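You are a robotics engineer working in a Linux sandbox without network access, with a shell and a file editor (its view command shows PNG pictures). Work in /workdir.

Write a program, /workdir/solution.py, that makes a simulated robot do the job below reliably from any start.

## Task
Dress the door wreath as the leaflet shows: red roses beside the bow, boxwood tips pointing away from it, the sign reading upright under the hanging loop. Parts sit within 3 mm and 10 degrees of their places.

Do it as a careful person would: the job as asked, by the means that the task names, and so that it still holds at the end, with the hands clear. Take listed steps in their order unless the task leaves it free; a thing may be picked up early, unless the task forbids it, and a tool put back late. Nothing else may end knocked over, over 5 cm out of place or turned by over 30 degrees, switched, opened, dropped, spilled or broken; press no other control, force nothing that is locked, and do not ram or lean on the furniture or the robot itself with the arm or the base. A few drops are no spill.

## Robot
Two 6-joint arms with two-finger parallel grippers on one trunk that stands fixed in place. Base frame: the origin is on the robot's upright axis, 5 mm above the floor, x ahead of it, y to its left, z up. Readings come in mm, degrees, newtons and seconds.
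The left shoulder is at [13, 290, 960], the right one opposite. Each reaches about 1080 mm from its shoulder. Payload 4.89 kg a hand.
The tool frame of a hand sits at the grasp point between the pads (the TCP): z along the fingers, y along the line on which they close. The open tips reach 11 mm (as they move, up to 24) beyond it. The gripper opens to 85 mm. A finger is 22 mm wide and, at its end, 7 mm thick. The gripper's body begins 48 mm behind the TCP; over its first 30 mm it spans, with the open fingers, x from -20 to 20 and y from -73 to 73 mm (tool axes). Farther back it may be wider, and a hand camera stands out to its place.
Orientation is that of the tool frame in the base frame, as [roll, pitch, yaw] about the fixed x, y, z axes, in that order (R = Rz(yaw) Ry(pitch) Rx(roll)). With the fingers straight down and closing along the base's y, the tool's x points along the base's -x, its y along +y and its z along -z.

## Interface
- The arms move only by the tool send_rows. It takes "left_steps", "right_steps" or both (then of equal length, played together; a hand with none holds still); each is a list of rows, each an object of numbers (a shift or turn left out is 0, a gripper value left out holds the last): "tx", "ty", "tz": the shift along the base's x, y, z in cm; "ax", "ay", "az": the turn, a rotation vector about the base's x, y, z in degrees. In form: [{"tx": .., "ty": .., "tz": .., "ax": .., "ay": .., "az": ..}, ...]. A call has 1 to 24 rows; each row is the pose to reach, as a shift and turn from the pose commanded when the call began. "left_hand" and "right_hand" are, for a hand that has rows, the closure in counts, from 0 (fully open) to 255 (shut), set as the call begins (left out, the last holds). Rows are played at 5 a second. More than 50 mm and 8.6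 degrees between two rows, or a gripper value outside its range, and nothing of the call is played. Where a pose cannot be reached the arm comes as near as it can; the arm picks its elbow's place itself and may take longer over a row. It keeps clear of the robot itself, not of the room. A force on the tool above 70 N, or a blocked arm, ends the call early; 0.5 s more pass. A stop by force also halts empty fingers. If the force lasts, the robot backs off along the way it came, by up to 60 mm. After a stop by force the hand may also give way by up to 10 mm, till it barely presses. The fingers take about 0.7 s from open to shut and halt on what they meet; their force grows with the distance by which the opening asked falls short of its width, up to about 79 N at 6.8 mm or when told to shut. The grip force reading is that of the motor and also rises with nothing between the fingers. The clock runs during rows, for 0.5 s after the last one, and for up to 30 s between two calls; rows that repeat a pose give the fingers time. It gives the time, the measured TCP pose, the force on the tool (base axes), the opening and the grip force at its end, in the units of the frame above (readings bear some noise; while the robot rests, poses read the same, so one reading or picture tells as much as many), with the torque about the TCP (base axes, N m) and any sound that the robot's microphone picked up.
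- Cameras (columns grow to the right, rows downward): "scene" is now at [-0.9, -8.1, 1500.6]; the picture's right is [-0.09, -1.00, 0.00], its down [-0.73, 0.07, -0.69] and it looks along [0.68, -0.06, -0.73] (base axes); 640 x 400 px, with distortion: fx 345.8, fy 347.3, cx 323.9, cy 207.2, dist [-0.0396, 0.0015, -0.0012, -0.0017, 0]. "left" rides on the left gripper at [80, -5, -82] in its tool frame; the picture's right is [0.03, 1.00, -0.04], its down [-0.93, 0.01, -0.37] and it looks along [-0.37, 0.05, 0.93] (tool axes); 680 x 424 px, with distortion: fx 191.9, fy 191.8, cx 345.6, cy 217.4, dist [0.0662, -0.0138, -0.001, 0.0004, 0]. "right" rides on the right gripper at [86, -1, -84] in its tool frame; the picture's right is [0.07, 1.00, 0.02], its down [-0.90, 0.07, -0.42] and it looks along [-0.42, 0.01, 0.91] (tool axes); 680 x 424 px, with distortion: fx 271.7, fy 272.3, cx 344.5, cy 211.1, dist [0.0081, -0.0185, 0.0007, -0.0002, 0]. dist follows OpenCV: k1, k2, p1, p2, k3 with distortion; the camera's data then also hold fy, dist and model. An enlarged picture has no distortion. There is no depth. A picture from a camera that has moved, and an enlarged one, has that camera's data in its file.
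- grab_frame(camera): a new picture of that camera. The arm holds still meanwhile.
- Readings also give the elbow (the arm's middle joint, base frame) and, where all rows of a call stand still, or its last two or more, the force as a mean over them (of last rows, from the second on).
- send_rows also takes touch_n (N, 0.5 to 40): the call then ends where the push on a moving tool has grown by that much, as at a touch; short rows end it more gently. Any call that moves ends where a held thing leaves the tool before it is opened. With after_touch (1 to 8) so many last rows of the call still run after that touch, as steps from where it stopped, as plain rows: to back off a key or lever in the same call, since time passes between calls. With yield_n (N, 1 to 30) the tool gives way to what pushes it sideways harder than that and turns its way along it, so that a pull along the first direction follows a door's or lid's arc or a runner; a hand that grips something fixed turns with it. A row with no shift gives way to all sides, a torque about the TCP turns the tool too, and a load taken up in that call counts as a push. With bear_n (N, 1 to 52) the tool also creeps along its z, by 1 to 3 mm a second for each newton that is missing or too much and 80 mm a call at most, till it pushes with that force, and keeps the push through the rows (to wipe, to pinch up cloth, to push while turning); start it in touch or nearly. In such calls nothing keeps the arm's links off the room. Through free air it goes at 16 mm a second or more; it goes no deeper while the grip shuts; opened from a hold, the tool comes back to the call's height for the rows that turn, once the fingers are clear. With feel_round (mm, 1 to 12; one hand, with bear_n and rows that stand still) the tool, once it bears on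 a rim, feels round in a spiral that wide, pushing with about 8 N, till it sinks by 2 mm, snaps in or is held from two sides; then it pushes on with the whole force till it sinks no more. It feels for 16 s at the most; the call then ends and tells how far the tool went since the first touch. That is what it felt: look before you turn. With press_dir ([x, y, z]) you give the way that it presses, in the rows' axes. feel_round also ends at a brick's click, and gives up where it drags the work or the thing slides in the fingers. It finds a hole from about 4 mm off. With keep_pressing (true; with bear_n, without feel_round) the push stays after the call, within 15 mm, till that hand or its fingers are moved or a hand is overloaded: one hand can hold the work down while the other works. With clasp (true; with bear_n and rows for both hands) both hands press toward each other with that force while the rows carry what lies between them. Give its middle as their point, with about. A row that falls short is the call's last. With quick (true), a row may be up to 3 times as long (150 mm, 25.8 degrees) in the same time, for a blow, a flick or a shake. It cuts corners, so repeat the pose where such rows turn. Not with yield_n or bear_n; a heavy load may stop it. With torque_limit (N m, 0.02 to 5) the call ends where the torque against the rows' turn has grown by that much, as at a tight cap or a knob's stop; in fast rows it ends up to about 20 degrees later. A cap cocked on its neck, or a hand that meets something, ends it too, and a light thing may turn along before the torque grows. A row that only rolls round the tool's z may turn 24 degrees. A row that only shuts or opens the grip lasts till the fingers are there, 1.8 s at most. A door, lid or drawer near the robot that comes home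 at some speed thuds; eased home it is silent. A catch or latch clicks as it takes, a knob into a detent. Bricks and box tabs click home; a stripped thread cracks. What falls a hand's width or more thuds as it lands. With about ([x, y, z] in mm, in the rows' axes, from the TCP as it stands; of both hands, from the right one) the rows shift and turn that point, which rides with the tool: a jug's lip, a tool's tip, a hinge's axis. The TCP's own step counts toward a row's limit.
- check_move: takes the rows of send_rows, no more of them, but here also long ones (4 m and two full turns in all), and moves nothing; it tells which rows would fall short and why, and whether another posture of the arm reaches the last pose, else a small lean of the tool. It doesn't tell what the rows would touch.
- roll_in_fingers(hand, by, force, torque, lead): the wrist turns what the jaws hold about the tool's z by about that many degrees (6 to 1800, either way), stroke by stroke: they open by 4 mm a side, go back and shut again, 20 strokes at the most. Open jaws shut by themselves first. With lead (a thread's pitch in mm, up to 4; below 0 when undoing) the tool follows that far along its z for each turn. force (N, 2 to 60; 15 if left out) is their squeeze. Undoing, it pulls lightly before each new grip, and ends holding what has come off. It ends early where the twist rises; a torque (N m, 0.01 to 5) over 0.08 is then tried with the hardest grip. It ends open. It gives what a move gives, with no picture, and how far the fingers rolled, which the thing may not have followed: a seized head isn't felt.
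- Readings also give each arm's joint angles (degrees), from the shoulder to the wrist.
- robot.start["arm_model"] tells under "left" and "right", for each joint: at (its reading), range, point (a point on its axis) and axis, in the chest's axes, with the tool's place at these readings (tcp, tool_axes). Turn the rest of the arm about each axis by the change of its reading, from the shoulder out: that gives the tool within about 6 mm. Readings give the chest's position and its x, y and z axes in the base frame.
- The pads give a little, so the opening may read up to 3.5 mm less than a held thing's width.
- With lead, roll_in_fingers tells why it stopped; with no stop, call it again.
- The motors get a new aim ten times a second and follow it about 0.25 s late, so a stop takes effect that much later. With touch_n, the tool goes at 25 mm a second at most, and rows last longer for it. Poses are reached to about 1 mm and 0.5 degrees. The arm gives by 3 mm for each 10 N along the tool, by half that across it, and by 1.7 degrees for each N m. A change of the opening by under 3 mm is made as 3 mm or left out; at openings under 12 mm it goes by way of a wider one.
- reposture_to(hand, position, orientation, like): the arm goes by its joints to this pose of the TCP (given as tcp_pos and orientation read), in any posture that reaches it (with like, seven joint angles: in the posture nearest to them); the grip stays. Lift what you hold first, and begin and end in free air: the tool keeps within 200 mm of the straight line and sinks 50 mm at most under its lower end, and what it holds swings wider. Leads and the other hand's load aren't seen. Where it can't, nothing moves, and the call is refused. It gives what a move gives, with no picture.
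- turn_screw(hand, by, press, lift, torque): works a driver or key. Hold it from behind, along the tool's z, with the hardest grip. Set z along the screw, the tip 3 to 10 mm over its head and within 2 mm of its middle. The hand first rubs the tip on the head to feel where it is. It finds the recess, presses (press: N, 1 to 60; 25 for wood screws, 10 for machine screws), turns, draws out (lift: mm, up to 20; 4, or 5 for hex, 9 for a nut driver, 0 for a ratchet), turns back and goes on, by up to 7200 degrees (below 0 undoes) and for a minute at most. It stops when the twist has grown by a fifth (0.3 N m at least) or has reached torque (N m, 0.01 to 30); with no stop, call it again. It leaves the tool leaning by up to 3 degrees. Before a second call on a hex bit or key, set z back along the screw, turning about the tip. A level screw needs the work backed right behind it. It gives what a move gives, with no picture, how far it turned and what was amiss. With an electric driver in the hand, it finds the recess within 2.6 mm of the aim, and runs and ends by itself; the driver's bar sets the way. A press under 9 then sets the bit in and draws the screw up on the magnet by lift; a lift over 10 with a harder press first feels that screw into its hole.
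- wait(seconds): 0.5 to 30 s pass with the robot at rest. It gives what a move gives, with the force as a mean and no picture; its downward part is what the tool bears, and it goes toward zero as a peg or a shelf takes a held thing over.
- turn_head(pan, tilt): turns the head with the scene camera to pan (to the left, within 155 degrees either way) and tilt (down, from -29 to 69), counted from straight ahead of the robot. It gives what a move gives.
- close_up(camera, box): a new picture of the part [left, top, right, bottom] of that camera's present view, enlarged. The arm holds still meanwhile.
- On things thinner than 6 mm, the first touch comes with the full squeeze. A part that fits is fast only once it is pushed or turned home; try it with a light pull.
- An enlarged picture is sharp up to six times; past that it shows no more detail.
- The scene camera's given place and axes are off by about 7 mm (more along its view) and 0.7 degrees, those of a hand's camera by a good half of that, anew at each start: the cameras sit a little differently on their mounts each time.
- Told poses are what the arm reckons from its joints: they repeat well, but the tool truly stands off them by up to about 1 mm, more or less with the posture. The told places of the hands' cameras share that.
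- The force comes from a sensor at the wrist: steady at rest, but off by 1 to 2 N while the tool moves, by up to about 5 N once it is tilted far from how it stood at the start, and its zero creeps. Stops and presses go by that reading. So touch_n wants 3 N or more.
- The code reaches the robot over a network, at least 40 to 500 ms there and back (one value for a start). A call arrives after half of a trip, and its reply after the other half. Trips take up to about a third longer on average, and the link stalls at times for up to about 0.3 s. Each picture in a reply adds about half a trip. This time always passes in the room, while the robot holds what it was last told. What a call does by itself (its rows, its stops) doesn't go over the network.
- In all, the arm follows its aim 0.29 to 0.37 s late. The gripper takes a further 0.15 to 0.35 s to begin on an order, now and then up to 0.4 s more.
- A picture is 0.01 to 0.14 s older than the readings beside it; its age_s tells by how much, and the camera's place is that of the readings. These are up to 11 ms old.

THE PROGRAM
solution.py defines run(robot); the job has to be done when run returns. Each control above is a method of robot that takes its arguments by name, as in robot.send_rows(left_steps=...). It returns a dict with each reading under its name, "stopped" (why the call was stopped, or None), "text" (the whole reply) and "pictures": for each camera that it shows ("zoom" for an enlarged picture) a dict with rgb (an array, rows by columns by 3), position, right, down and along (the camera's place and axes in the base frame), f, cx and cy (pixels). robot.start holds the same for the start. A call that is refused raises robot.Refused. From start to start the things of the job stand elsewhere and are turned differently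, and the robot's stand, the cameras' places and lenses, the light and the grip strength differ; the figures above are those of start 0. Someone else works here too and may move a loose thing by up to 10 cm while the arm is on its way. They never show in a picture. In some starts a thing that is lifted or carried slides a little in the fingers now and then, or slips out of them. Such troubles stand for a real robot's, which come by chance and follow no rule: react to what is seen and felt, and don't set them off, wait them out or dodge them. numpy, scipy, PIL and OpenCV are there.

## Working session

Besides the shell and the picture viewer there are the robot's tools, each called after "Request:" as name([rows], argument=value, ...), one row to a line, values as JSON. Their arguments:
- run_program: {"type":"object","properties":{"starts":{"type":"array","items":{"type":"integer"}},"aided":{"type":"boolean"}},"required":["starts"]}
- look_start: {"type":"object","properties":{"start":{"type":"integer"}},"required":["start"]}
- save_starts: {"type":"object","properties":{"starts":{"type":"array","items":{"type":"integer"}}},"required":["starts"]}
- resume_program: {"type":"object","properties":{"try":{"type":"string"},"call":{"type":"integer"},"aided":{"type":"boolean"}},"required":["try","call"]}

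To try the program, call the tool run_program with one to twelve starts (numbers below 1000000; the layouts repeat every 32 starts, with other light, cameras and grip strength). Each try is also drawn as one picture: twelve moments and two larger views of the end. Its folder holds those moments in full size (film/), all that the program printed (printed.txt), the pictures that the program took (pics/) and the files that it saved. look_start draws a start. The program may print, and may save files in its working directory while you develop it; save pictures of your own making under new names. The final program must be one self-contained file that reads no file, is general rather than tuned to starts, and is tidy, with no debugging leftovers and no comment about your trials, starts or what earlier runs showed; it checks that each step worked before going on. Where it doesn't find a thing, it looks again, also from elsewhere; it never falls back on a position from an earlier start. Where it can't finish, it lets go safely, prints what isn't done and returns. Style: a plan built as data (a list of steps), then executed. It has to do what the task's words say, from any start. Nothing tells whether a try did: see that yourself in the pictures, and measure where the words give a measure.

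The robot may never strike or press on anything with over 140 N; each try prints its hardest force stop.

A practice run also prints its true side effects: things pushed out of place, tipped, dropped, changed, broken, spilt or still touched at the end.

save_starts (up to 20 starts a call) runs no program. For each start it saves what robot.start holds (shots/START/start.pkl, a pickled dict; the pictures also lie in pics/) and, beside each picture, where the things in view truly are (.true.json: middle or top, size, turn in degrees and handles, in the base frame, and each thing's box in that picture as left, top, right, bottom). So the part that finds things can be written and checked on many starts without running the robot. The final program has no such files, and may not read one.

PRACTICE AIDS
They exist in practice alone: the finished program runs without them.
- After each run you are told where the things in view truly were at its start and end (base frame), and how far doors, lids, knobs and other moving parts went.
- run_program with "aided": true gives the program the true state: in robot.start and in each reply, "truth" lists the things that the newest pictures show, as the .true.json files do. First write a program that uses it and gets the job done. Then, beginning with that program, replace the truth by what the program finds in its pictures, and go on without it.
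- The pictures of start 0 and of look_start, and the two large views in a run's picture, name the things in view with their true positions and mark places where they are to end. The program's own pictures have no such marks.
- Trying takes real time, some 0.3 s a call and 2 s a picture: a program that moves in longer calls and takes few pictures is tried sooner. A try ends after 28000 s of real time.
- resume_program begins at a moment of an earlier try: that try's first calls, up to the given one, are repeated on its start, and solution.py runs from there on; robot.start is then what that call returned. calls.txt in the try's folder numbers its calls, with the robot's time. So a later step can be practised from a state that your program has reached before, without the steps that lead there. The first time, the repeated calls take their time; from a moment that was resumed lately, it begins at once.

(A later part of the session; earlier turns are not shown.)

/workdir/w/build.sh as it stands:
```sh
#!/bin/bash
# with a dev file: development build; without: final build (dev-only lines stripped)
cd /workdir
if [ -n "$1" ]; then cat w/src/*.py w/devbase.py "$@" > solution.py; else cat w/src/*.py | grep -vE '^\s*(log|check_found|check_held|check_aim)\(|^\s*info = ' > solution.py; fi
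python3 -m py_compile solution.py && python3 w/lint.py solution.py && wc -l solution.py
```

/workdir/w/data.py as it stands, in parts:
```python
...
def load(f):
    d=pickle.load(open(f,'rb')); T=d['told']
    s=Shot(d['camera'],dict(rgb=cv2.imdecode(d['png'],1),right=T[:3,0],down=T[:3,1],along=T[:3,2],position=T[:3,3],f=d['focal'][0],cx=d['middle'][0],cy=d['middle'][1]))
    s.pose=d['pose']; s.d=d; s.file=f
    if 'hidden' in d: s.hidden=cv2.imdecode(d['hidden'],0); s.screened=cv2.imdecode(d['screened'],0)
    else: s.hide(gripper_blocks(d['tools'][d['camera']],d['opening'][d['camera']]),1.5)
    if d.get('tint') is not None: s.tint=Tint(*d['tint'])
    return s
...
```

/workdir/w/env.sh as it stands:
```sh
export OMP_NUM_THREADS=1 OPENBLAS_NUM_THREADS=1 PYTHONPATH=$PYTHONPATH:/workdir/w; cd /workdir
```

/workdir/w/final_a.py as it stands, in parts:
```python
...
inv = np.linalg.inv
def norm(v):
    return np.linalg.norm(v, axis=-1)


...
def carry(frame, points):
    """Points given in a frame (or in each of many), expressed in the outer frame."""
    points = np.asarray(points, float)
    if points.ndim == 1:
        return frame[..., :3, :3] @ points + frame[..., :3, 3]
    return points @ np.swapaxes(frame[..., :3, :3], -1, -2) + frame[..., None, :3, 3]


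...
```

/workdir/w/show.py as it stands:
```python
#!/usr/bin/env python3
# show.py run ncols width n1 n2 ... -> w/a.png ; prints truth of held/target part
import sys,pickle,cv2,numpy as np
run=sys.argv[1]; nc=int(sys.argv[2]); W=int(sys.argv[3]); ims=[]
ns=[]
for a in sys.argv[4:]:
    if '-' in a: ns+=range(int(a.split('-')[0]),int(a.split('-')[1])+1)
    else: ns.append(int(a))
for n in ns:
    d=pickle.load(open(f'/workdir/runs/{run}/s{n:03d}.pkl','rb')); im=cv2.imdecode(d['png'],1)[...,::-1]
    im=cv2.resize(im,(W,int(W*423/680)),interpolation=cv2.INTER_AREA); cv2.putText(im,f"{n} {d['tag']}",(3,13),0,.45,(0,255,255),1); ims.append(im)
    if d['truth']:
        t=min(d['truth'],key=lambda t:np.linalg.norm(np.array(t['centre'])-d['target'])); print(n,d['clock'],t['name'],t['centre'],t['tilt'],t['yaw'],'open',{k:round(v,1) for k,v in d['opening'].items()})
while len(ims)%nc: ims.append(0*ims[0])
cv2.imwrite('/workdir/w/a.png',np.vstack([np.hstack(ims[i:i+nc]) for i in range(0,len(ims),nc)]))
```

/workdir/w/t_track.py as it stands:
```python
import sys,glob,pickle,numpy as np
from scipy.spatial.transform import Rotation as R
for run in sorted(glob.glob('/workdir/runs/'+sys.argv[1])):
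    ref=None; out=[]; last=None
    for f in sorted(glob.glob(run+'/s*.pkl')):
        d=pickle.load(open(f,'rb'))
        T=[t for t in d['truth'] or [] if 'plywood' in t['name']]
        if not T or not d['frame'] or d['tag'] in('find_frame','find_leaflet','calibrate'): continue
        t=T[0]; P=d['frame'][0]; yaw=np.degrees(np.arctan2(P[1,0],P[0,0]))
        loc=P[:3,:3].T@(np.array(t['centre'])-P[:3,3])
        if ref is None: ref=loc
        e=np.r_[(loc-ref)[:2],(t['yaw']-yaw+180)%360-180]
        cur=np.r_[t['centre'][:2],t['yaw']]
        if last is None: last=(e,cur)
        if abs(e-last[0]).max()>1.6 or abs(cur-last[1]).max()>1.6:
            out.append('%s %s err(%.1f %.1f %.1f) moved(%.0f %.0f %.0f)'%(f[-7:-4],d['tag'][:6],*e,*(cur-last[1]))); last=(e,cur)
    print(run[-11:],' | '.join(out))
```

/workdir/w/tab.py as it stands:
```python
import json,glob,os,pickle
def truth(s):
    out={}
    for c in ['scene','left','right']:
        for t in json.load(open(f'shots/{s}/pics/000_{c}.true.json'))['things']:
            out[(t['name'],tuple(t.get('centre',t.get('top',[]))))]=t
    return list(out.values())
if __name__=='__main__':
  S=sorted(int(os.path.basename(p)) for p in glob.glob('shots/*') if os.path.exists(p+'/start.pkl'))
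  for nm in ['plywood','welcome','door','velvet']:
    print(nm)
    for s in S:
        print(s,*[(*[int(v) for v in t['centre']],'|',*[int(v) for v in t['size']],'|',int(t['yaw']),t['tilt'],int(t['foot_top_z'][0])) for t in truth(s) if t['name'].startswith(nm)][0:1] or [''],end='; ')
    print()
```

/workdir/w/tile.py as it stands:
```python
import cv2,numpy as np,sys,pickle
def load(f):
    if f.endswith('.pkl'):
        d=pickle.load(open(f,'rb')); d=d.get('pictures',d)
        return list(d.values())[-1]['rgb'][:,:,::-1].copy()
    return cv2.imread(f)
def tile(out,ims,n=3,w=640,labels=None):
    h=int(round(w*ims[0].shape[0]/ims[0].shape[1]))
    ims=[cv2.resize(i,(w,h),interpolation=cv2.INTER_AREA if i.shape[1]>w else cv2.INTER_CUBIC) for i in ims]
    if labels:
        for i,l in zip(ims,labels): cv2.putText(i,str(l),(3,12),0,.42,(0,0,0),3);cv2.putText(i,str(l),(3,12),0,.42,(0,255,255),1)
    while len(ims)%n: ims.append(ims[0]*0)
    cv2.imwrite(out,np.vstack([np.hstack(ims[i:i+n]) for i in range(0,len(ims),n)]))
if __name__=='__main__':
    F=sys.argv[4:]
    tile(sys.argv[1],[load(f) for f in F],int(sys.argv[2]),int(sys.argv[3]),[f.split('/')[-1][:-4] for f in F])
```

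```bash
. /workdir/w/env.sh; w/build.sh && cp solution.py w/final_a.py; w/build.sh w/dev_full.py
```

```text
unused []
long lines []
2273 solution.py
2352 solution.py
```

Request:
run_program(starts=[45,48,49,53,55,58,61,62,66,84,64,78], aided=true)

```text
start 45: the program ran to its end; ended at 1447 s after 685 calls; force stops 0; side effects: none; picture: runs/019_start45/film.png
truly, at the start (base frame, mm): plywood wreath frame middle [689.0, -5.0, 751.0], turned -47.0 degrees; boxwood pick middle [752.0, -269.0, 761.0], turned 51.0 degrees; boxwood pick middle [388.0, 72.0, 761.0], turned 110.0 degrees; boxwood pick middle [802.0, -177.0, 764.0], turned 35.0 degrees; boxwood pick middle [480.0, 148.0, 760.0], turned 21.0 degrees; red felt rose middle [953.0, -256.0, 763.0], turned 119.0 degrees; red felt rose middle [588.0, 261.0, 761.0], turned 36.0 degrees; cream felt rose middle [914.0, -107.0, 762.0], turned -137.0 degrees; cream felt rose middle [559.0, 175.0, 762.0], turned -28.0 degrees; berry pick middle [862.0, -140.0, 763.0], turned -120.0 degrees; berry pick middle [1019.0, -187.0, 754.0], turned 138.0 degrees; velvet bow pick middle [850.0, -365.0, 754.0], turned 119.0 degrees; welcome sign middle [444.0, 225.0, 758.0], turned 32.0 degrees; door wreath leaflet middle [853.0, 215.0, 866.0], turned -44.0 degrees; right pick board middle [841.0, -213.0, 746.0], turned -58.0 degrees; left pick board middle [483.0, 175.0, 746.0], turned -48.0 degrees
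truly, at the end (base frame, mm): plywood wreath frame middle [688.0, -4.0, 751.0], turned -47.0 degrees; boxwood pick middle [707.0, -123.0, 759.0], turned 15.0 degrees; boxwood pick middle [571.0, 24.0, 759.0], turned 72.0 degrees; boxwood pick middle [786.0, -40.0, 759.0], turned 78.0 degrees; boxwood pick middle [659.0, 97.0, 759.0], turned 11.0 degrees; red felt rose middle [565.0, -29.0, 756.0], turned -174.0 degrees; red felt rose middle [653.0, -125.0, 756.0], turned 110.0 degrees; cream felt rose middle [772.0, 46.0, 756.0], turned -95.0 degrees; cream felt rose middle [743.0, 77.0, 756.0], turned -42.0 degrees; berry pick middle [710.0, 94.0, 758.0], turned -148.0 degrees; berry pick middle [786.0, 11.0, 758.0], turned -168.0 degrees; velvet bow pick middle [583.0, -102.0, 759.0], turned -47.0 degrees; welcome sign middle [682.0, -9.0, 757.0], turned -47.0 degrees
The wreath is dressed.
seated 12 real 1330 cpu 136 pics 216

start 48: the program ran to its end; ended at 1139 s after 601 calls; force stops 0; side effects: none; picture: runs/019_start48/film.png
truly, at the start (base frame, mm): plywood wreath frame middle [657.0, -33.0, 754.0], turned -67.0 degrees; boxwood pick middle [754.0, -320.0, 762.0], turned 65.0 degrees; boxwood pick middle [394.0, 38.0, 765.0], turned -12.0 degrees; boxwood pick middle [856.0, -210.0, 765.0], turned -71.0 degrees; boxwood pick middle [498.0, 99.0, 767.0], turned 48.0 degrees; red felt rose middle [939.0, -238.0, 762.0], turned 58.0 degrees; red felt rose middle [635.0, 230.0, 755.0], turned 157.0 degrees; cream felt rose middle [885.0, -115.0, 764.0], turned 81.0 degrees; cream felt rose middle [543.0, 149.0, 764.0], turned 28.0 degrees; berry pick middle [821.0, -120.0, 767.0], turned 81.0 degrees; berry pick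 middle [966.0, -153.0, 767.0], turned 170.0 degrees; velvet bow pick middle [922.0, -367.0, 757.0], turned -166.0 degrees; welcome sign middle [434.0, 175.0, 761.0], turned 48.0 degrees; door wreath leaflet middle [887.0, 195.0, 870.0], turned -45.0 degrees; right pick board middle [840.0, -230.0, 749.0], turned -45.0 degrees; left pick board middle [471.0, 142.0, 749.0], turned -42.0 degrees
truly, at the end (base frame, mm): plywood wreath frame middle [657.0, -31.0, 754.0], turned -67.0 degrees; boxwood pick middle [733.0, -96.0, 762.0], turned 57.0 degrees; boxwood pick middle [636.0, -145.0, 762.0], turned -3.0 degrees; boxwood pick middle [560.0, 32.0, 762.0], turned 51.0 degrees; boxwood pick middle [664.0, 69.0, 762.0], turned -12.0 degrees; red felt rose middle [538.0, -14.0, 759.0], turned 154.0 degrees; red felt rose middle [587.0, -129.0, 759.0], turned 133.0 degrees; cream felt rose middle [732.0, 22.0, 759.0], turned 66.0 degrees; cream felt rose middle [748.0, -14.0, 759.0], turned 47.0 degrees; berry pick middle [708.0, 49.0, 761.0], turned 72.0 degrees; berry pick middle [750.0, -50.0, 761.0], turned -167.0 degrees; velvet bow pick middle [531.0, -85.0, 761.0], turned -68.0 degrees; welcome sign middle [649.0, -34.0, 760.0], turned -67.0 degrees
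The wreath is dressed.
seated 12 real 1071 cpu 119 pics 200

start 49: the program ran to its end; ended at 1220 s after 671 calls; force stops 0; side effects: none; picture: runs/019_start49/film.png
truly, at the start (base frame, mm): plywood wreath frame middle [616.0, -189.0, 752.0], turned -59.0 degrees; boxwood pick middle [682.0, -405.0, 765.0], turned 48.0 degrees; boxwood pick middle [400.0, -111.0, 760.0], turned -94.0 degrees; boxwood pick middle [736.0, -346.0, 765.0], turned 48.0 degrees; boxwood pick middle [425.0, 3.0, 762.0], turned -68.0 degrees; red felt rose middle [847.0, -407.0, 760.0], turned -42.0 degrees; red felt rose middle [637.0, 64.0, 754.0], turned 38.0 degrees; cream felt rose middle [817.0, -257.0, 762.0], turned 76.0 degrees; cream felt rose middle [510.0, 11.0, 762.0], turned 74.0 degrees; berry pick middle [779.0, -299.0, 764.0], turned 11.0 degrees; berry pick middle [978.0, -402.0, 755.0], turned 108.0 degrees; velvet bow pick middle [790.0, -499.0, 755.0], turned 17.0 degrees; welcome sign middle [423.0, 60.0, 759.0], turned 4.0 degrees; left pick board middle [441.0, 22.0, 748.0], turned -57.0 degrees; right pick board middle [779.0, -368.0, 748.0], turned -42.0 degrees; door wreath leaflet middle [865.0, 28.0, 869.0], turned -50.0 degrees
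truly, at the end (base frame, mm): plywood wreath frame middle [616.0, -188.0, 752.0], turned -60.0 degrees; boxwood pick middle [610.0, -298.0, 760.0], turned 3.0 degrees; boxwood pick middle [696.0, -240.0, 760.0], turned 67.0 degrees; boxwood pick middle [517.0, -140.0, 760.0], turned 61.0 degrees; boxwood pick middle [611.0, -93.0, 760.0], turned 1.0 degrees; red felt rose middle [561.0, -289.0, 758.0], turned -27.0 degrees; red felt rose middle [501.0, -186.0, 758.0], turned 55.0 degrees; cream felt rose middle [700.0, -161.0, 758.0], turned 6.0 degrees; cream felt rose middle [682.0, -128.0, 758.0], turned -6.0 degrees; berry pick middle [655.0, -106.0, 759.0], turned -35.0 degrees; berry pick middle [707.0, -195.0, 759.0], turned -124.0 degrees; velvet bow pick middle [503.0, -254.0, 759.0], turned -60.0 degrees; welcome sign middle [609.0, -192.0, 758.0], turned -60.0 degrees
The wreath is dressed.
seated 12 real 1161 cpu 132 pics 224

start 53: the program ran to its end; ended at 1958 s after 985 calls; force stops 0; side effects: none; picture: runs/019_start53/film.png
truly, at the start (base frame, mm): plywood wreath frame middle [712.0, -16.0, 760.0], turned -41.0 degrees; boxwood pick middle [872.0, -192.0, 769.0], turned -136.0 degrees; boxwood pick middle [454.0, 81.0, 770.0], turned -99.0 degrees; boxwood pick middle [832.0, -380.0, 764.0], turned 95.0 degrees; boxwood pick middle [564.0, 127.0, 774.0], turned 43.0 degrees; red felt rose middle [944.0, -195.0, 771.0], turned -166.0 degrees; red felt rose middle [686.0, 202.0, 767.0], turned 158.0 degrees; cream felt rose middle [946.0, -117.0, 769.0], turned -124.0 degrees; cream felt rose middle [616.0, 175.0, 771.0], turned -61.0 degrees; berry pick middle [881.0, -120.0, 773.0], turned 134.0 degrees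; berry pick middle [988.0, -183.0, 771.0], turned -81.0 degrees; velvet bow pick middle [1045.0, -284.0, 764.0], turned 63.0 degrees; welcome sign middle [496.0, 213.0, 767.0], turned -153.0 degrees; door wreath leaflet middle [878.0, 232.0, 868.0], turned -43.0 degrees; left pick board middle [540.0, 175.0, 756.0], turned -48.0 degrees; right pick board middle [887.0, -196.0, 756.0], turned -38.0 degrees
truly, at the end (base frame, mm): plywood wreath frame middle [713.0, -10.0, 760.0], turned -41.0 degrees; boxwood pick middle [592.0, 6.0, 768.0], turned 77.0 degrees; boxwood pick middle [674.0, 88.0, 768.0], turned 17.0 degrees; boxwood pick middle [744.0, -127.0, 768.0], turned 23.0 degrees; boxwood pick middle [815.0, -36.0, 768.0], turned 84.0 degrees; red felt rose middle [592.0, -48.0, 766.0], turned -122.0 degrees; red felt rose middle [690.0, -135.0, 766.0], turned 127.0 degrees; cream felt rose middle [760.0, 76.0, 766.0], turned -25.0 degrees; cream felt rose middle [791.0, 48.0, 766.0], turned -79.0 degrees; berry pick middle [724.0, 89.0, 767.0], turned 106.0 degrees; berry pick middle [809.0, 14.0, 767.0], turned 41.0 degrees; velvet bow pick middle [618.0, -118.0, 768.0], turned -41.0 degrees; welcome sign middle [707.0, -16.0, 766.0], turned -41.0 degrees
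The wreath is dressed.
seated 12 real 1818 cpu 207 pics 313

start 55: the program ran to its end; ended at 1244 s after 629 calls; force stops 0; side effects: none; picture: runs/019_start55/film.png
truly, at the start (base frame, mm): plywood wreath frame middle [636.0, -33.0, 745.0], turned -58.0 degrees; boxwood pick middle [677.0, -280.0, 759.0], turned 2.0 degrees; boxwood pick middle [366.0, -38.0, 747.0], turned -32.0 degrees; boxwood pick middle [783.0, -211.0, 758.0], turned 43.0 degrees; boxwood pick middle [482.0, 87.0, 758.0], turned 44.0 degrees; red felt rose middle [915.0, -245.0, 750.0], turned -24.0 degrees; red felt rose middle [557.0, 263.0, 747.0], turned 130.0 degrees; cream felt rose middle [841.0, -103.0, 756.0], turned 109.0 degrees; cream felt rose middle [528.0, 132.0, 755.0], turned -68.0 degrees; berry pick middle [869.0, -184.0, 755.0], turned 116.0 degrees; berry pick middle [917.0, -328.0, 748.0], turned -15.0 degrees; velvet bow pick middle [816.0, -410.0, 749.0], turned -27.0 degrees; welcome sign middle [436.0, 168.0, 752.0], turned -158.0 degrees; left pick board middle [459.0, 129.0, 741.0], turned -46.0 degrees; right pick board middle [824.0, -237.0, 741.0], turned -47.0 degrees; door wreath leaflet middle [892.0, 129.0, 861.0], turned -48.0 degrees
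truly, at the end (base frame, mm): plywood wreath frame middle [634.0, -32.0, 745.0], turned -58.0 degrees; boxwood pick middle [631.0, -142.0, 753.0], turned 4.0 degrees; boxwood pick middle [625.0, 63.0, 753.0], turned -1.0 degrees; boxwood pick middle [716.0, -81.0, 753.0], turned 67.0 degrees; boxwood pick middle [533.0, 13.0, 753.0], turned 60.0 degrees; red felt rose middle [583.0, -134.0, 751.0], turned -53.0 degrees; red felt rose middle [519.0, -34.0, 751.0], turned -103.0 degrees; cream felt rose middle [697.0, 30.0, 751.0], turned 105.0 degrees; cream felt rose middle [717.0, -2.0, 751.0], turned -26.0 degrees; berry pick middle [724.0, -36.0, 752.0], turned -136.0 degrees; berry pick middle [670.0, 51.0, 752.0], turned -36.0 degrees; velvet bow pick middle [524.0, -102.0, 752.0], turned -56.0 degrees; welcome sign middle [628.0, -36.0, 751.0], turned -58.0 degrees
The wreath is dressed.
seated 12 real 1173 cpu 127 pics 214

start 58: the program ran to its end; ended at 1126 s after 596 calls; force stops 0; side effects: none; picture: runs/019_start58/film.png
truly, at the start (base frame, mm): plywood wreath frame middle [738.0, -80.0, 759.0], turned -45.0 degrees; boxwood pick middle [746.0, -380.0, 763.0], turned 63.0 degrees; boxwood pick middle [417.0, 3.0, 769.0], turned 21.0 degrees; boxwood pick middle [789.0, -429.0, 768.0], turned -127.0 degrees; boxwood pick middle [532.0, 25.0, 772.0], turned 31.0 degrees; red felt rose middle [1017.0, -370.0, 761.0], turned -43.0 degrees; red felt rose middle [649.0, 181.0, 761.0], turned 68.0 degrees; cream felt rose middle [928.0, -197.0, 770.0], turned -170.0 degrees; cream felt rose middle [572.0, 110.0, 772.0], turned 34.0 degrees; berry pick middle [863.0, -207.0, 769.0], turned -50.0 degrees; berry pick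 middle [1016.0, -302.0, 772.0], turned 122.0 degrees; velvet bow pick middle [882.0, -412.0, 768.0], turned 109.0 degrees; welcome sign middle [485.0, 108.0, 766.0], turned -156.0 degrees; left pick board middle [519.0, 73.0, 755.0], turned -59.0 degrees; right pick board middle [873.0, -304.0, 755.0], turned -51.0 degrees
truly, at the end (base frame, mm): plywood wreath frame middle [738.0, -81.0, 759.0], turned -45.0 degrees; boxwood pick middle [708.0, 12.0, 767.0], turned 11.0 degrees; boxwood pick middle [760.0, -193.0, 767.0], turned 19.0 degrees; boxwood pick middle [627.0, -59.0, 767.0], turned 72.0 degrees; boxwood pick middle [832.0, -112.0, 767.0], turned 77.0 degrees; red felt rose middle [709.0, -197.0, 765.0], turned 68.0 degrees; red felt rose middle [623.0, -110.0, 765.0], turned 2.0 degrees; cream felt rose middle [815.0, -33.0, 765.0], turned 144.0 degrees; cream felt rose middle [788.0, -5.0, 765.0], turned -146.0 degrees; berry pick middle [755.0, 10.0, 766.0], turned -18.0 degrees; berry pick middle [830.0, -65.0, 766.0], turned -164.0 degrees; velvet bow pick middle [643.0, -177.0, 767.0], turned -44.0 degrees; welcome sign middle [733.0, -87.0, 765.0], turned -45.0 degrees
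The wreath is dressed.
seated 12 real 1073 cpu 117 pics 200

start 61: the program ran to its end; ended at 1103 s after 592 calls; force stops 0; side effects: none; picture: runs/019_start61/film.png
truly, at the start (base frame, mm): plywood wreath frame middle [666.0, 33.0, 760.0], turned -54.0 degrees; boxwood pick middle [755.0, -258.0, 775.0], turned 92.0 degrees; boxwood pick middle [426.0, 22.0, 775.0], turned 75.0 degrees; boxwood pick middle [807.0, -80.0, 769.0], turned 141.0 degrees; boxwood pick middle [458.0, 172.0, 771.0], turned 158.0 degrees; red felt rose middle [1017.0, -179.0, 762.0], turned 30.0 degrees; red felt rose middle [603.0, 280.0, 762.0], turned 128.0 degrees; cream felt rose middle [906.0, -31.0, 772.0], turned -67.0 degrees; cream felt rose middle [524.0, 208.0, 772.0], turned -56.0 degrees; berry pick middle [913.0, -126.0, 771.0], turned -62.0 degrees; berry pick middle [965.0, -207.0, 764.0], turned 20.0 degrees; velvet bow pick middle [854.0, -290.0, 768.0], turned 32.0 degrees; welcome sign middle [417.0, 220.0, 768.0], turned 61.0 degrees; left pick board middle [449.0, 188.0, 756.0], turned -33.0 degrees; door wreath leaflet middle [835.0, 276.0, 870.0], turned -38.0 degrees; right pick board middle [868.0, -156.0, 756.0], turned -40.0 degrees
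truly, at the end (base frame, mm): plywood wreath frame middle [665.0, 32.0, 760.0], turned -53.0 degrees; boxwood pick middle [647.0, 137.0, 769.0], turned 4.0 degrees; boxwood pick middle [760.0, -15.0, 769.0], turned 71.0 degrees; boxwood pick middle [550.0, 73.0, 769.0], turned 65.0 degrees; boxwood pick middle [672.0, -90.0, 769.0], turned 7.0 degrees; red felt rose middle [617.0, -86.0, 766.0], turned -2.0 degrees; red felt rose middle [538.0, 20.0, 766.0], turned 76.0 degrees; cream felt rose middle [729.0, 107.0, 766.0], turned -99.0 degrees; cream felt rose middle [755.0, 73.0, 766.0], turned -84.0 degrees; berry pick middle [697.0, 128.0, 768.0], turned -8.0 degrees; berry pick middle [766.0, 36.0, 768.0], turned 145.0 degrees; velvet bow pick middle [550.0, -55.0, 769.0], turned -50.0 degrees; welcome sign middle [658.0, 28.0, 767.0], turned -53.0 degrees
The wreath is dressed.
seated 12 real 1056 cpu 122 pics 200

start 62: the program ran to its end; ended at 1255 s after 640 calls; force stops 0; side effects: none; picture: runs/019_start62/film.png
truly, at the start (base frame, mm): plywood wreath frame middle [727.0, 6.0, 758.0], turned -37.0 degrees; boxwood pick middle [778.0, -176.0, 767.0], turned 128.0 degrees; boxwood pick middle [474.0, 7.0, 767.0], turned -146.0 degrees; boxwood pick middle [813.0, -300.0, 767.0], turned -153.0 degrees; boxwood pick middle [558.0, 123.0, 772.0], turned 49.0 degrees; red felt rose middle [1036.0, -255.0, 760.0], turned -28.0 degrees; red felt rose middle [650.0, 261.0, 770.0], turned -95.0 degrees; cream felt rose middle [960.0, -62.0, 769.0], turned -40.0 degrees; cream felt rose middle [606.0, 178.0, 769.0], turned 51.0 degrees; berry pick middle [897.0, -163.0, 769.0], turned 167.0 degrees; berry pick middle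 [1077.0, -243.0, 754.0], turned 36.0 degrees; velvet bow pick middle [971.0, -321.0, 762.0], turned -132.0 degrees; welcome sign middle [491.0, 194.0, 766.0], turned -124.0 degrees; left pick board middle [528.0, 169.0, 754.0], turned -41.0 degrees; right pick board middle [911.0, -183.0, 754.0], turned -46.0 degrees; door wreath leaflet middle [921.0, 226.0, 866.0], turned -46.0 degrees
truly, at the end (base frame, mm): plywood wreath frame middle [727.0, 8.0, 758.0], turned -37.0 degrees; boxwood pick middle [604.0, 14.0, 767.0], turned 82.0 degrees; boxwood pick middle [679.0, 103.0, 767.0], turned 21.0 degrees; boxwood pick middle [832.0, -11.0, 767.0], turned 87.0 degrees; boxwood pick middle [768.0, -109.0, 767.0], turned 25.0 degrees; red felt rose middle [714.0, -120.0, 764.0], turned -39.0 degrees; red felt rose middle [607.0, -41.0, 764.0], turned -158.0 degrees; cream felt rose middle [768.0, 98.0, 764.0], turned -138.0 degrees; cream felt rose middle [803.0, 72.0, 764.0], turned 154.0 degrees; berry pick middle [731.0, 109.0, 766.0], turned -157.0 degrees; berry pick middle [823.0, 40.0, 766.0], turned -21.0 degrees; velvet bow pick middle [640.0, -110.0, 766.0], turned -35.0 degrees; welcome sign middle [721.0, 1.0, 765.0], turned -37.0 degrees
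The wreath is dressed.
seated 12 real 1195 cpu 129 pics 207

start 66: the program ran to its end; ended at 1537 s after 734 calls; force stops 0; side effects: none; picture: runs/019_start66/film.png
truly, at the start (base frame, mm): plywood wreath frame middle [686.0, -167.0, 756.0], turned -52.0 degrees; boxwood pick middle [695.0, -449.0, 759.0], turned -77.0 degrees; boxwood pick middle [449.0, -106.0, 769.0], turned 39.0 degrees; boxwood pick middle [821.0, -351.0, 769.0], turned 42.0 degrees; boxwood pick middle [516.0, -52.0, 769.0], turned 39.0 degrees; red felt rose middle [957.0, -393.0, 761.0], turned 79.0 degrees; red felt rose middle [629.0, 132.0, 758.0], turned -135.0 degrees; cream felt rose middle [855.0, -198.0, 758.0], turned -83.0 degrees; cream felt rose middle [571.0, -8.0, 767.0], turned -166.0 degrees; berry pick middle [768.0, -478.0, 766.0], turned -174.0 degrees; berry pick middle [1055.0, -384.0, 759.0], turned -22.0 degrees; velvet bow pick middle [933.0, -524.0, 760.0], turned -174.0 degrees; welcome sign middle [471.0, 43.0, 763.0], turned -142.0 degrees; left pick board middle [495.0, -4.0, 751.0], turned -51.0 degrees; door wreath leaflet middle [941.0, -10.0, 870.0], turned -45.0 degrees
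truly, at the end (base frame, mm): plywood wreath frame middle [687.0, -167.0, 756.0], turned -52.0 degrees; boxwood pick middle [574.0, -130.0, 764.0], turned 66.0 degrees; boxwood pick middle [780.0, -212.0, 764.0], turned 71.0 degrees; boxwood pick middle [667.0, -66.0, 764.0], turned 6.0 degrees; boxwood pick middle [696.0, -286.0, 764.0], turned 10.0 degrees; red felt rose middle [563.0, -182.0, 762.0], turned -145.0 degrees; red felt rose middle [643.0, -284.0, 762.0], turned 177.0 degrees; cream felt rose middle [774.0, -126.0, 762.0], turned -169.0 degrees; cream felt rose middle [749.0, -93.0, 762.0], turned -159.0 degrees; berry pick middle [785.0, -162.0, 763.0], turned -92.0 degrees; berry pick middle [717.0, -74.0, 763.0], turned -31.0 degrees; velvet bow pick middle [575.0, -254.0, 764.0], turned -53.0 degrees; welcome sign middle [680.0, -172.0, 762.0], turned -52.0 degrees
The wreath is dressed.
seated 12 real 1383 cpu 144 pics 246

start 84: the program ran to its end; ended at 1542 s after 747 calls; force stops 0; side effects: none; picture: runs/019_start84/film.png
truly, at the start (base frame, mm): plywood wreath frame middle [538.0, -59.0, 750.0], turned -110.0 degrees; boxwood pick middle [300.0, -257.0, 754.0], turned 26.0 degrees; boxwood pick middle [315.0, 167.0, 755.0], turned 97.0 degrees; boxwood pick middle [431.0, -249.0, 762.0], turned -7.0 degrees; boxwood pick middle [486.0, 152.0, 762.0], turned -17.0 degrees; red felt rose middle [522.0, -426.0, 751.0], turned -134.0 degrees; red felt rose middle [600.0, 116.0, 760.0], turned -157.0 degrees; cream felt rose middle [549.0, -263.0, 760.0], turned -104.0 degrees; cream felt rose middle [547.0, 132.0, 760.0], turned -125.0 degrees; berry pick middle [494.0, -257.0, 761.0], turned 95.0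 degrees; berry pick middle [535.0, -347.0, 761.0], turned -75.0 degrees; velvet bow pick middle [296.0, -447.0, 753.0], turned -33.0 degrees; welcome sign middle [523.0, 242.0, 756.0], turned -13.0 degrees; right pick board middle [438.0, -297.0, 746.0], turned -97.0 degrees; left pick board middle [512.0, 192.0, 746.0], turned -107.0 degrees; door wreath leaflet middle [772.0, -95.0, 861.0], turned -97.0 degrees
truly, at the end (base frame, mm): plywood wreath frame middle [537.0, -41.0, 750.0], turned -105.0 degrees; boxwood pick middle [502.0, 63.0, 757.0], turned 13.0 degrees; boxwood pick middle [556.0, -133.0, 757.0], turned 19.0 degrees; boxwood pick middle [455.0, -112.0, 757.0], turned -40.0 degrees; boxwood pick middle [600.0, 30.0, 757.0], turned -50.0 degrees; red felt rose middle [459.0, 42.0, 755.0], turned 111.0 degrees; red felt rose middle [428.0, -72.0, 755.0], turned 148.0 degrees; cream felt rose middle [615.0, -81.0, 755.0], turned -58.0 degrees; cream felt rose middle [625.0, -45.0, 755.0], turned -153.0 degrees; berry pick middle [595.0, -109.0, 756.0], turned 140.0 degrees; berry pick middle [622.0, -11.0, 756.0], turned -119.0 degrees; velvet bow pick middle [412.0, -7.0, 757.0], turned -105.0 degrees; welcome sign middle [530.0, -38.0, 755.0], turned -105.0 degrees; right pick board middle [438.0, -295.0, 746.0], turned -96.0 degrees; towel middle [599.0, -780.0, 758.0], its own corners [[662.0, -879.0, 736.0], [669.0, -726.0, 737.0], [646.0, -637.0, 743.0], [561.0, -823.0, 771.0]], 24% lying open; left pick board middle [513.0, 193.0, 746.0], turned -107.0 degrees
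The wreath is dressed.
seated 12 real 1406 cpu 147 pics 244

start 64: the program ran to its end; ended at 1337 s after 704 calls; force stops 0; side effects: none; picture: runs/019_start64/film.png
truly, at the start (base frame, mm): plywood wreath frame middle [774.0, -117.0, 750.0], turned -48.0 degrees; boxwood pick middle [817.0, -365.0, 758.0], turned -135.0 degrees; boxwood pick middle [591.0, -3.0, 763.0], turned 42.0 degrees; boxwood pick middle [916.0, -300.0, 763.0], turned 134.0 degrees; boxwood pick middle [653.0, 53.0, 763.0], turned 42.0 degrees; red felt rose middle [1098.0, -341.0, 752.0], turned -72.0 degrees; red felt rose middle [714.0, 185.0, 763.0], turned 42.0 degrees; cream felt rose middle [1003.0, -194.0, 761.0], turned 71.0 degrees; cream felt rose middle [704.0, 98.0, 761.0], turned -81.0 degrees; berry pick middle [840.0, -440.0, 753.0], turned 132.0 degrees; berry pick middle [1015.0, -377.0, 763.0], turned 63.0 degrees; velvet bow pick middle [940.0, -399.0, 763.0], turned 44.0 degrees; welcome sign middle [591.0, 138.0, 757.0], turned 36.0 degrees; left pick board middle [631.0, 98.0, 746.0], turned -48.0 degrees
truly, at the end (base frame, mm): plywood wreath frame middle [775.0, -118.0, 750.0], turned -48.0 degrees; boxwood pick middle [663.0, -89.0, 758.0], turned 68.0 degrees; boxwood pick middle [868.0, -154.0, 758.0], turned 76.0 degrees; boxwood pick middle [791.0, -232.0, 758.0], turned 15.0 degrees; boxwood pick middle [749.0, -21.0, 758.0], turned 9.0 degrees; red felt rose middle [656.0, -141.0, 756.0], turned -91.0 degrees; red felt rose middle [739.0, -233.0, 756.0], turned -160.0 degrees; cream felt rose middle [829.0, -42.0, 756.0], turned 50.0 degrees; cream felt rose middle [856.0, -72.0, 756.0], turned -132.0 degrees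; berry pick middle [797.0, -26.0, 757.0], turned 151.0 degrees; berry pick middle [869.0, -106.0, 757.0], turned 142.0 degrees; velvet bow pick middle [672.0, -209.0, 758.0], turned -50.0 degrees; welcome sign middle [768.0, -123.0, 756.0], turned -48.0 degrees
The wreath is dressed.
seated 12 real 1224 cpu 133 pics 223

start 78: the program ran to its end; ended at 1055 s after 590 calls; force stops 0; side effects: none; picture: runs/019_start78/film.png
truly, at the start (base frame, mm): plywood wreath frame middle [652.0, -64.0, 759.0], turned -49.0 degrees; boxwood pick middle [713.0, -386.0, 762.0], turned -20.0 degrees; boxwood pick middle [418.0, -28.0, 772.0], turned 46.0 degrees; boxwood pick middle [731.0, -239.0, 765.0], turned -119.0 degrees; boxwood pick middle [473.0, 30.0, 772.0], turned 46.0 degrees; red felt rose middle [963.0, -336.0, 761.0], turned -75.0 degrees; red felt rose middle [557.0, 118.0, 769.0], turned -100.0 degrees; cream felt rose middle [821.0, -133.0, 770.0], turned 57.0 degrees; cream felt rose middle [518.0, 77.0, 769.0], turned -146.0 degrees; berry pick middle [859.0, -204.0, 769.0], turned -69.0 degrees; berry pick middle [902.0, -434.0, 762.0], turned -173.0 degrees; velvet bow pick middle [853.0, -393.0, 768.0], turned -28.0 degrees; welcome sign middle [409.0, 113.0, 766.0], turned -113.0 degrees; door wreath leaflet middle [867.0, 118.0, 874.0], turned -46.0 degrees; left pick board middle [448.0, 72.0, 755.0], turned -44.0 degrees; right pick board middle [839.0, -266.0, 755.0], turned -32.0 degrees
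truly, at the end (base frame, mm): plywood wreath frame middle [647.0, -67.0, 759.0], turned -49.0 degrees; boxwood pick middle [540.0, -38.0, 767.0], turned 70.0 degrees; boxwood pick middle [736.0, -103.0, 767.0], turned 76.0 degrees; boxwood pick middle [623.0, 26.0, 767.0], turned 9.0 degrees; boxwood pick middle [662.0, -177.0, 767.0], turned 16.0 degrees; red felt rose middle [533.0, -88.0, 765.0], turned -115.0 degrees; red felt rose middle [612.0, -178.0, 765.0], turned -159.0 degrees; cream felt rose middle [700.0, 5.0, 765.0], turned 45.0 degrees; cream felt rose middle [725.0, -24.0, 765.0], turned 149.0 degrees; berry pick middle [669.0, 21.0, 766.0], turned -33.0 degrees; berry pick middle [738.0, -57.0, 766.0], turned -87.0 degrees; velvet bow pick middle [548.0, -153.0, 767.0], turned -49.0 degrees; welcome sign middle [641.0, -72.0, 765.0], turned -49.0 degrees
The wreath is dressed.
seated 12 real 1052 cpu 119 pics 200
```

```bash
. /workdir/w/env.sh; w/skim '019*' | cut -c1-700; python3 w/t_track.py '019*' | cut -c1-330
```

```text
== 019_start45: | 382  SETBACK no free path for the left arm | 751:f16 760:f15 768:f14 777:f6 868:f17 876:f17 883:f17 891:f17 897:f17 937:f14 946:f14 952:f15 961:f13 1247:f8 | 1306  SETBACK no free path for the left arm | 1317:f7 
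== 019_start48: 
== 019_start49: 673:f13 680:f13 687:f13 693:f13 700:f13 979:f8 987:f8 
== 019_start53: 112:f7 | 628  stopped the held thing left the tool; [[592 7.2 804]] | | 631  SETBACK stopped in row 5 (right hand): the held thing left the tool; the commanded pose is now the measured one | | 815  boxwood another way | | 920  hole for the lower left boxwood does not show | | 988  stopped the held thing left the tool; [[828 16 878]] | | 999  SETBACK stopped in row 11 (right hand): the held thing left the tool; the commanded pose is now the measured one | 1097:f15 1103:f15 1111:f15 1118:f15 1124:f15 | 1233  stopped the held thing left the tool; [[712 -24.4 872]] | | 1236  boxwood slipped out of the fingers | | 1311  boxwood another way | | 1365  boxwood another way | 1452:f13 
== 019_start55: | 264  red is no longer where it was seen | | 313  red another way | 
== 019_start58: 
== 019_start61: 
== 019_start62: 486:f7 576:f17 583:f17 590:f17 598:f17 605:f17 
== 019_start64: | 375  red another way | | 453  red another way | 685:f15 693:f15 700:f14 708:f15 715:f15 751:f14 759:f14 766:f14 
== 019_start66: 596:f17 604:f16 610:f17 616:f16 624:f16 | 933  stopped the held thing left the tool; [[671 -66 798]] | | 935  SETBACK stopped in row 5 (right hand): the held thing left the tool; the commanded pose is now the measured one | | 1409  cream another way | 
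== 019_start78: 
== 019_start84: 232:f12 241:f12 247:f13 254:f13 262:f9 264:f8 271:f8 273:f8 | 273  stopped the held thing left the tool; [[429 -24.2 798]] | | 274  SETBACK stopped in row 4 (right hand): the held thing left the tool; the commanded pose is now the measured one | | 423  red is no longer where it was seen | | 479  red another way | | 1033  boxwood another way | 
019_start45 107 sits err(-1.0 0.5 -0.3) moved(0 2 0) | 122 sits err(-0.2 -1.2 -0.4) moved(-1 0 0) | 174 sits err(-0.1 0.9 0.0) moved(0 0 0) | 213 check_ err(1.0 -1.1 -0.0) moved(0 -1 0)
019_start48 118 sits err(-0.9 0.7 0.1) moved(0 2 0)
019_start49 040 survey err(0.2 1.7 0.5) moved(0 0 0) | 101 sits err(0.3 -0.1 -0.3) moved(1 0 -1) | 104 examin err(0.2 2.2 -0.2) moved(0 0 0) | 171 examin err(0.4 0.6 -0.0) moved(0 1 0) | 198 sits err(0.4 -1.7 -0.0) moved(-1 -1 0) | 201 examin err(1.0 0.4 -0.0) moved(0 0 0) | 217 sits err(-0.7 0.7 -0.0) moved(0 1 0)
019_start53 133 sits err(0.4 0.5 0.5) moved(0 2 0) | 220 examin err(1.9 5.2 0.4) moved(4 2 0) | 238 sight_ err(0.0 0.4 0.5) moved(0 0 0) | 246 sits err(1.0 -0.6 -0.5) moved(-2 1 -1) | 261 sits err(-0.8 0.5 0.6) moved(-1 1 1) | 279 examin err(1.2 0.9 0.5) moved(0 0 0)
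019_start55 027 survey err(0.8 1.6 -0.5) moved(0 0 0) | 043 sits err(0.5 -0.6 -0.5) moved(0 0 0) | 135 examin err(-1.2 0.4 -0.4) moved(-1 1 0) | 162 sits err(0.5 0.1 -0.3) moved(-1 0 0)
019_start58 
019_start61 
019_start62 185 sits err(-0.7 1.7 -0.2) moved(0 2 0)
019_start64 023 sits err(1.8 -0.2 0.4) moved(0 -1 0) | 026 refind err(-0.4 -0.0 0.4) moved(0 0 0) | 104 sits err(-0.1 -1.7 0.4) moved(0 0 0) | 159 examin err(0.7 -0.0 0.2) moved(1 0 0)
019_start66 
019_start78 043 sits err(0.4 -4.8 -0.5) moved(-4 -3 0) | 046 examin err(1.1 -0.8 -0.3) moved(0 0 0)
019_start84 043 refind err(-12.9 -7.3 4.1) moved(-2 15 4) | 044 survey err(0.1 -0.5 -0.2) moved(0 0 0) | 063 examin err(-1.5 -0.5 -0.1) moved(0 0 0) | 169 sits err(-1.4 -1.1 0.9) moved(1 3 1) | 222 sits err(0.5 -0.5 0.5) moved(0 0 0)
```

```bash
. /workdir/w/env.sh; w/lg 019_start45 340 420 | cut -c1-130; echo; w/lg 019_start45 1230 1330 | cut -c1-130; echo; w/lg 019_start84 185 280 'true|seat|grip|in hand|grasp' | cut -c1-130; echo; w/lg 019_start53 600 640 | cut -c1-130; echo;  w/lg 019_start53 860 1000 | cut -c1-130; echo; w/lg 019_start66 905 940 | cut -c1-130
```

```text
341 s58 feel [0.6 0.2 1.9] [0.3 -0.4 0.6] the force on the tool changed
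356 s61 sits left red rose [0.2 -0.1 0.5] 0 99 [96 98 98]
356 s61 guess red [585 265 761]
377 s65 locate red [590 258 761] 90 [94 96 96 95] [0 0 0 0]
377 s65 true found [0.4 -0.9 -0.3] tilt 90 90 
377 s65 grasp left 12.6 [2.9 7.2 0 8.9 2] tilt 30.3 hold 60 35 48 True [0 0]
382 s65 SETBACK no free path for the left arm
382 s65 guess red [584 266 761]
397 s69 locate red [590 258 761] 89 [94 96 96 94] [0 0 0 0]
397 s69 true found [0.2 -1 -0.3] tilt 89 90 
397 s69 grasp left 16.5 [4.5 8.3 0 7.7 2] tilt 28.8 hold 60 35 48 True [0 0]
405 s70 hover [0.5 -0.5 0] 99 99
411 s70 feel [-0.3 0.4 0.5] [-0.1 -1.3 0] None
415 s70 grip 35 23.7 22.7 [-0.5 -1.4 2.4]

1231 s188 in hand [0.8 0 -1.6] [0.1 -0.3 0.5] [90 94 91 86 85] 4
1231 s188 true held [-0.5 0 3.4] tilt 0.2 0 
1231 s188 seating left cream rose 0 0.3
1238 s189 seat [0.1 0.2 0] 0 1 [0.1 0.2 0]
1247 s189 feel [0.2 0 8.3] [-0.2 -0.5 0.5] the force on the tool changed
1263 s192 sits left cream rose [0.2 1 2.1] 0 99 [98 87 93]
1263 s192 guess cream [916 -107 772]
1280 s196 locate cream [914 -106 758] 0 [99 95 98 97] [2.9 2.5 0.2 0.8]
1280 s196 true found [0.2 0.5 -0.5] tilt 0 0 
1280 s196 grasp right 1.6 [0.8 4.5 0 0.4 2] tilt 0 hold 0 35 48 True [-18.1 68]
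1289 s197 hover [-0.2 0.8 0] 97 98
1295 s197 feel [-0.1 0.2 -0.3] [-0.2 -0.6 1] None
1299 s197 grip 35 23.2 21.4 [0.3 -0.4 3.8]
1306 s197 SETBACK no free path for the left arm
1306 s197 rest 8.2 [-133 -143 -3.2] tilt 2 lean 2
1317 s197 feel [0 0.3 6.6] [0 -0.6 0.5] the force on the tool changed
1322 s197 guess cream [481 -14.3 765]

206 s42 in hand [0.6 1.7 1.5] [-8.9 -0.3 2.5] [86 82 77 91 26.8] 4
206 s42 true held [1.1 -0.5 -0.3] tilt 14.9 13 -4
206 s42 seating bow 1.6 15
225 s43 seat [0.5 -1.2 0] -0.1 3 [0.6 -1.1 0]

612 s115 in hand [0.1 -1.1 -0.7] [-0.2 -0.8 -2.6] [88 93 90 90 93] 4
612 s115 true held [0 -0.8 0.2] tilt 0.8 1 -0.4
612 s115 seating lower left boxwood 0 0.8
626 s116 seat [0.5 0.2 0] 0 1 [0.5 0.2 0]
628 s116 stopped the held thing left the tool; [[592 7.2 804]]
631 s116 SETBACK stopped in row 5 (right hand): the held thing left the tool; the commanded pose is now the measured one
634 s117 letters 90 96
634 s117 frame [-0.5 -0.3 0] 0 6

870 s158 in hand [-0.3 -1 -0.4] [8.6 2.3 2] [88 92 93 94 94] 4
870 s158 true held [-1 0 -0.6] tilt 9 9 -0.6
870 s158 seating lower left boxwood 1.9 8.9
888 s159 seat [0 0 0] 0 0 [0 0 0]
894 s160 letters 89 97
894 s160 frame [-0.5 -0.8 0] 0 5
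894 s160 seating lower left boxwood 2.9 8.9
901 s161 seat [0 0 0] 0 0 [0 0 0]
907 s162 letters 90 97
907 s162 frame [0.1 0.1 0] 0 5
907 s162 seating lower left boxwood 3.1 8.9
914 s163 seat [0 0 0] 0 0 [0 0 0]
920 s164 letters 89 98
920 s164 frame [-0.1 0 0] 0 5
920 s164 SETBACK the hole for the lower left boxwood does not show
920 s164 rest 8.1 [-261 149 6.8] tilt 6.3 lean 2.6
932 s164 feel [-0.4 0.5 0.8] [0.7 0 1.1] None
936 s164 guess boxwood [610 258 781]
951 s168 locate boxwood [615 255 766] 22.9 [91 92 86 90] [9.6 12.8 8.5 7.6]
951 s168 true found [-0.4 1.5 0.8] tilt 22.9 24 0.2
951 s168 grasp right 2.3 [1.1 2.1 0 1.2 2] tilt 1.1 hold 24 48.9 62 True [0 0]
962 s169 hover [0.6 -0.7 0] 92 92
966 s169 feel [0.2 -0.2 -0.1] [-0.2 0.6 -0.1] None
969 s169 grip 48.9 48.4 17.8 [-0.2 0.5 0.3]
988 s175 in hand [1.1 -0.4 -1.1] [1.3 0.8 -2.6] [94 91 85 90 95] 4
988 s175 true held [-0.3 -0.2 -0.9] tilt 25 26 1.2
988 s175 seating upper right boxwood 1.3 24.9
988 s175 stopped the held thing left the tool; [[828 16 878]]
999 s175 SETBACK stopped in row 11 (right hand): the held thing left the tool; the commanded pose is now the measured one

917 s152 in hand [0.4 0.2 1.2] [0.3 0 -0.1] [86 95 88 85 94] 4
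917 s152 true held [-0.3 -0.9 1.6] tilt 0.6 1 0.9
917 s152 seating upper left boxwood 1 0.3
931 s153 seat [0.7 -0.3 0] 0 1 [0.7 -0.3 0]
933 s153 stopped the held thing left the tool; [[671 -66 798]]
935 s153 SETBACK stopped in row 5 (right hand): the held thing left the tool; the commanded pose is now the measured one
940 s154 letters 91 97
940 s154 frame [-0.4 0.1 0] 0.1 3
```

```bash
. /workdir/w/env.sh; cat > w/t_slide.py <<'E'
import sys,glob,pickle,re
from data import *
BOX=dict(red=(0,0,3),cream=(0,0,3),berry=(0,0,4.7),boxwood=(1.5,0,5.5),bow=(0,-14,5),sign=(0,0,3.9))
for run in sorted(glob.glob('/workdir/runs/'+sys.argv[1])):
    out=[]; last=None
    for f in sorted(glob.glob(run+'/s*.pkl')):
        d=pickle.load(open(f,'rb')); g=d['grasp']
        if not g: last=None; continue
        T=d['tools'][g['hand']]; c=carry(T@g['held'],BOX[g['name']])
        C=[t for t in d['truth'] if g['name'] in t['name'] and norm(c-t['centre'])<40]
        if not C: continue
        loc=carry(inv(T),C[0]['centre'])
        if last is not None and norm(loc-last)>2.5: out.append('%s %s %s %s'%(f[-7:-4],g['name'],d['tag'][:5],loc-last))
        last=loc
    print(run[-11:],' | '.join(out))
E
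python3 w/t_slide.py '01[789]*'; python3 w/show.py 019_start53 2 500 116 117 >/dev/null; cp w/a.png w/a1.png; python3 w/show.py 019_start66 2 500 153 154 > /dev/null; cp w/a.png w/a2.png;  python3 w/show.py 019_start84 2 500 42 43 > /dev/null; python3 -c "
import cv2,numpy as np
I=[cv2.imread('w/'+n) for n in ('a1.png','a2.png','a.png')]; w=max(i.shape[1] for i in I)
cv2.imwrite('w/a.png',np.vstack([cv2.copyMakeBorder(i,0,0,0,w-i.shape[1],0) for i in I]))"; grep -n "left the tool" -B3 runs/019_start66/calls.txt | cut -c1-200; w/lg 019_start84 225 275 feel | cut -c1-70
```

```text
017_start34 
017_start50 140 boxwood measu [-4.8  1.2  0.9] | 167 boxwood sight [-6.  -0.6  1.6] | 186 boxwood sight [-4.5 -0.9  1.8]
017_start51 
017_start54 
017_start96 
018_start36 160 berry sight [2.2 1.6 0. ]
018_start42 069 red measu [0.4 0.1 3.1] | 114 boxwood measu [-6.8  0.2  1.1] | 138 boxwood sight [-3.7 -0.3  0.2] | 194 cream measu [-0.6 -0.3  5.2]
018_start43 
018_start44 
018_start47 
018_start60 137 boxwood measu [-2.9 -1.   0.3]
019_start45 121 boxwood sight [-3.2 -0.6  1.5] | 136 boxwood sight [-4.8 -0.2  0.9] | 185 cream measu [0.2 0.7 4. ] | 188 cream sight [-0.1  0.1  3.6]
019_start48 
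019_start49 130 boxwood sight [-5.8 -0.5  0. ]
019_start53 022 sign sight [-0.1  0.7  3.6] | 115 boxwood sight [-5.2  1.5 -0.4] | 159 boxwood refin [-0.4 -0.3  3.2] | 191 boxwood sight [-5.9  2.2  0.4] | 231 boxwood measu [-8.5  1.2 -1.8]
019_start55 206 cream sight [ 1.6 -2.2  0.1]
019_start58 
019_start61 
019_start62 103 boxwood measu [6.4 0.1 1.2]
019_start64 022 sign sight [-0.4  0.2  2.8] | 037 bow measu [ 0.8 -0.2  5.1] | 118 boxwood sight [-5.1  0.4  0.8] | 125 boxwood sight [-2.4  1.1  0.2]
019_start66 100 boxwood sight [-3.   0.5  1.3]
019_start78 
019_start84 
232 s43 feel [-0.3 -0.3 12] [0.6 0.1 0.7] the force on the tool change
241 s43 feel [-0.2 -0.1 12.3] [-0.4 -0.5 0.7] the force on the tool ch
247 s43 feel [0 -0.3 13] [0.1 0.1 1.1] the force on the tool changed
254 s43 feel [0.2 0.4 12.9] [-0.6 -0.4 1.9] the force on the tool chan
262 s43 feel [0.2 0 8.7] [0.6 -0.2 1] the force on the tool changed
264 s43 feel [0.2 -0.2 8] [0.3 -0.2 1.1] the force on the tool changed
271 s43 feel [0.3 -0.1 7.9] [0 0 1.1] the force on the tool changed
273 s43 feel [0.3 -0.3 8.1] [0.3 -0.2 1.2] the force on the tool chang
```

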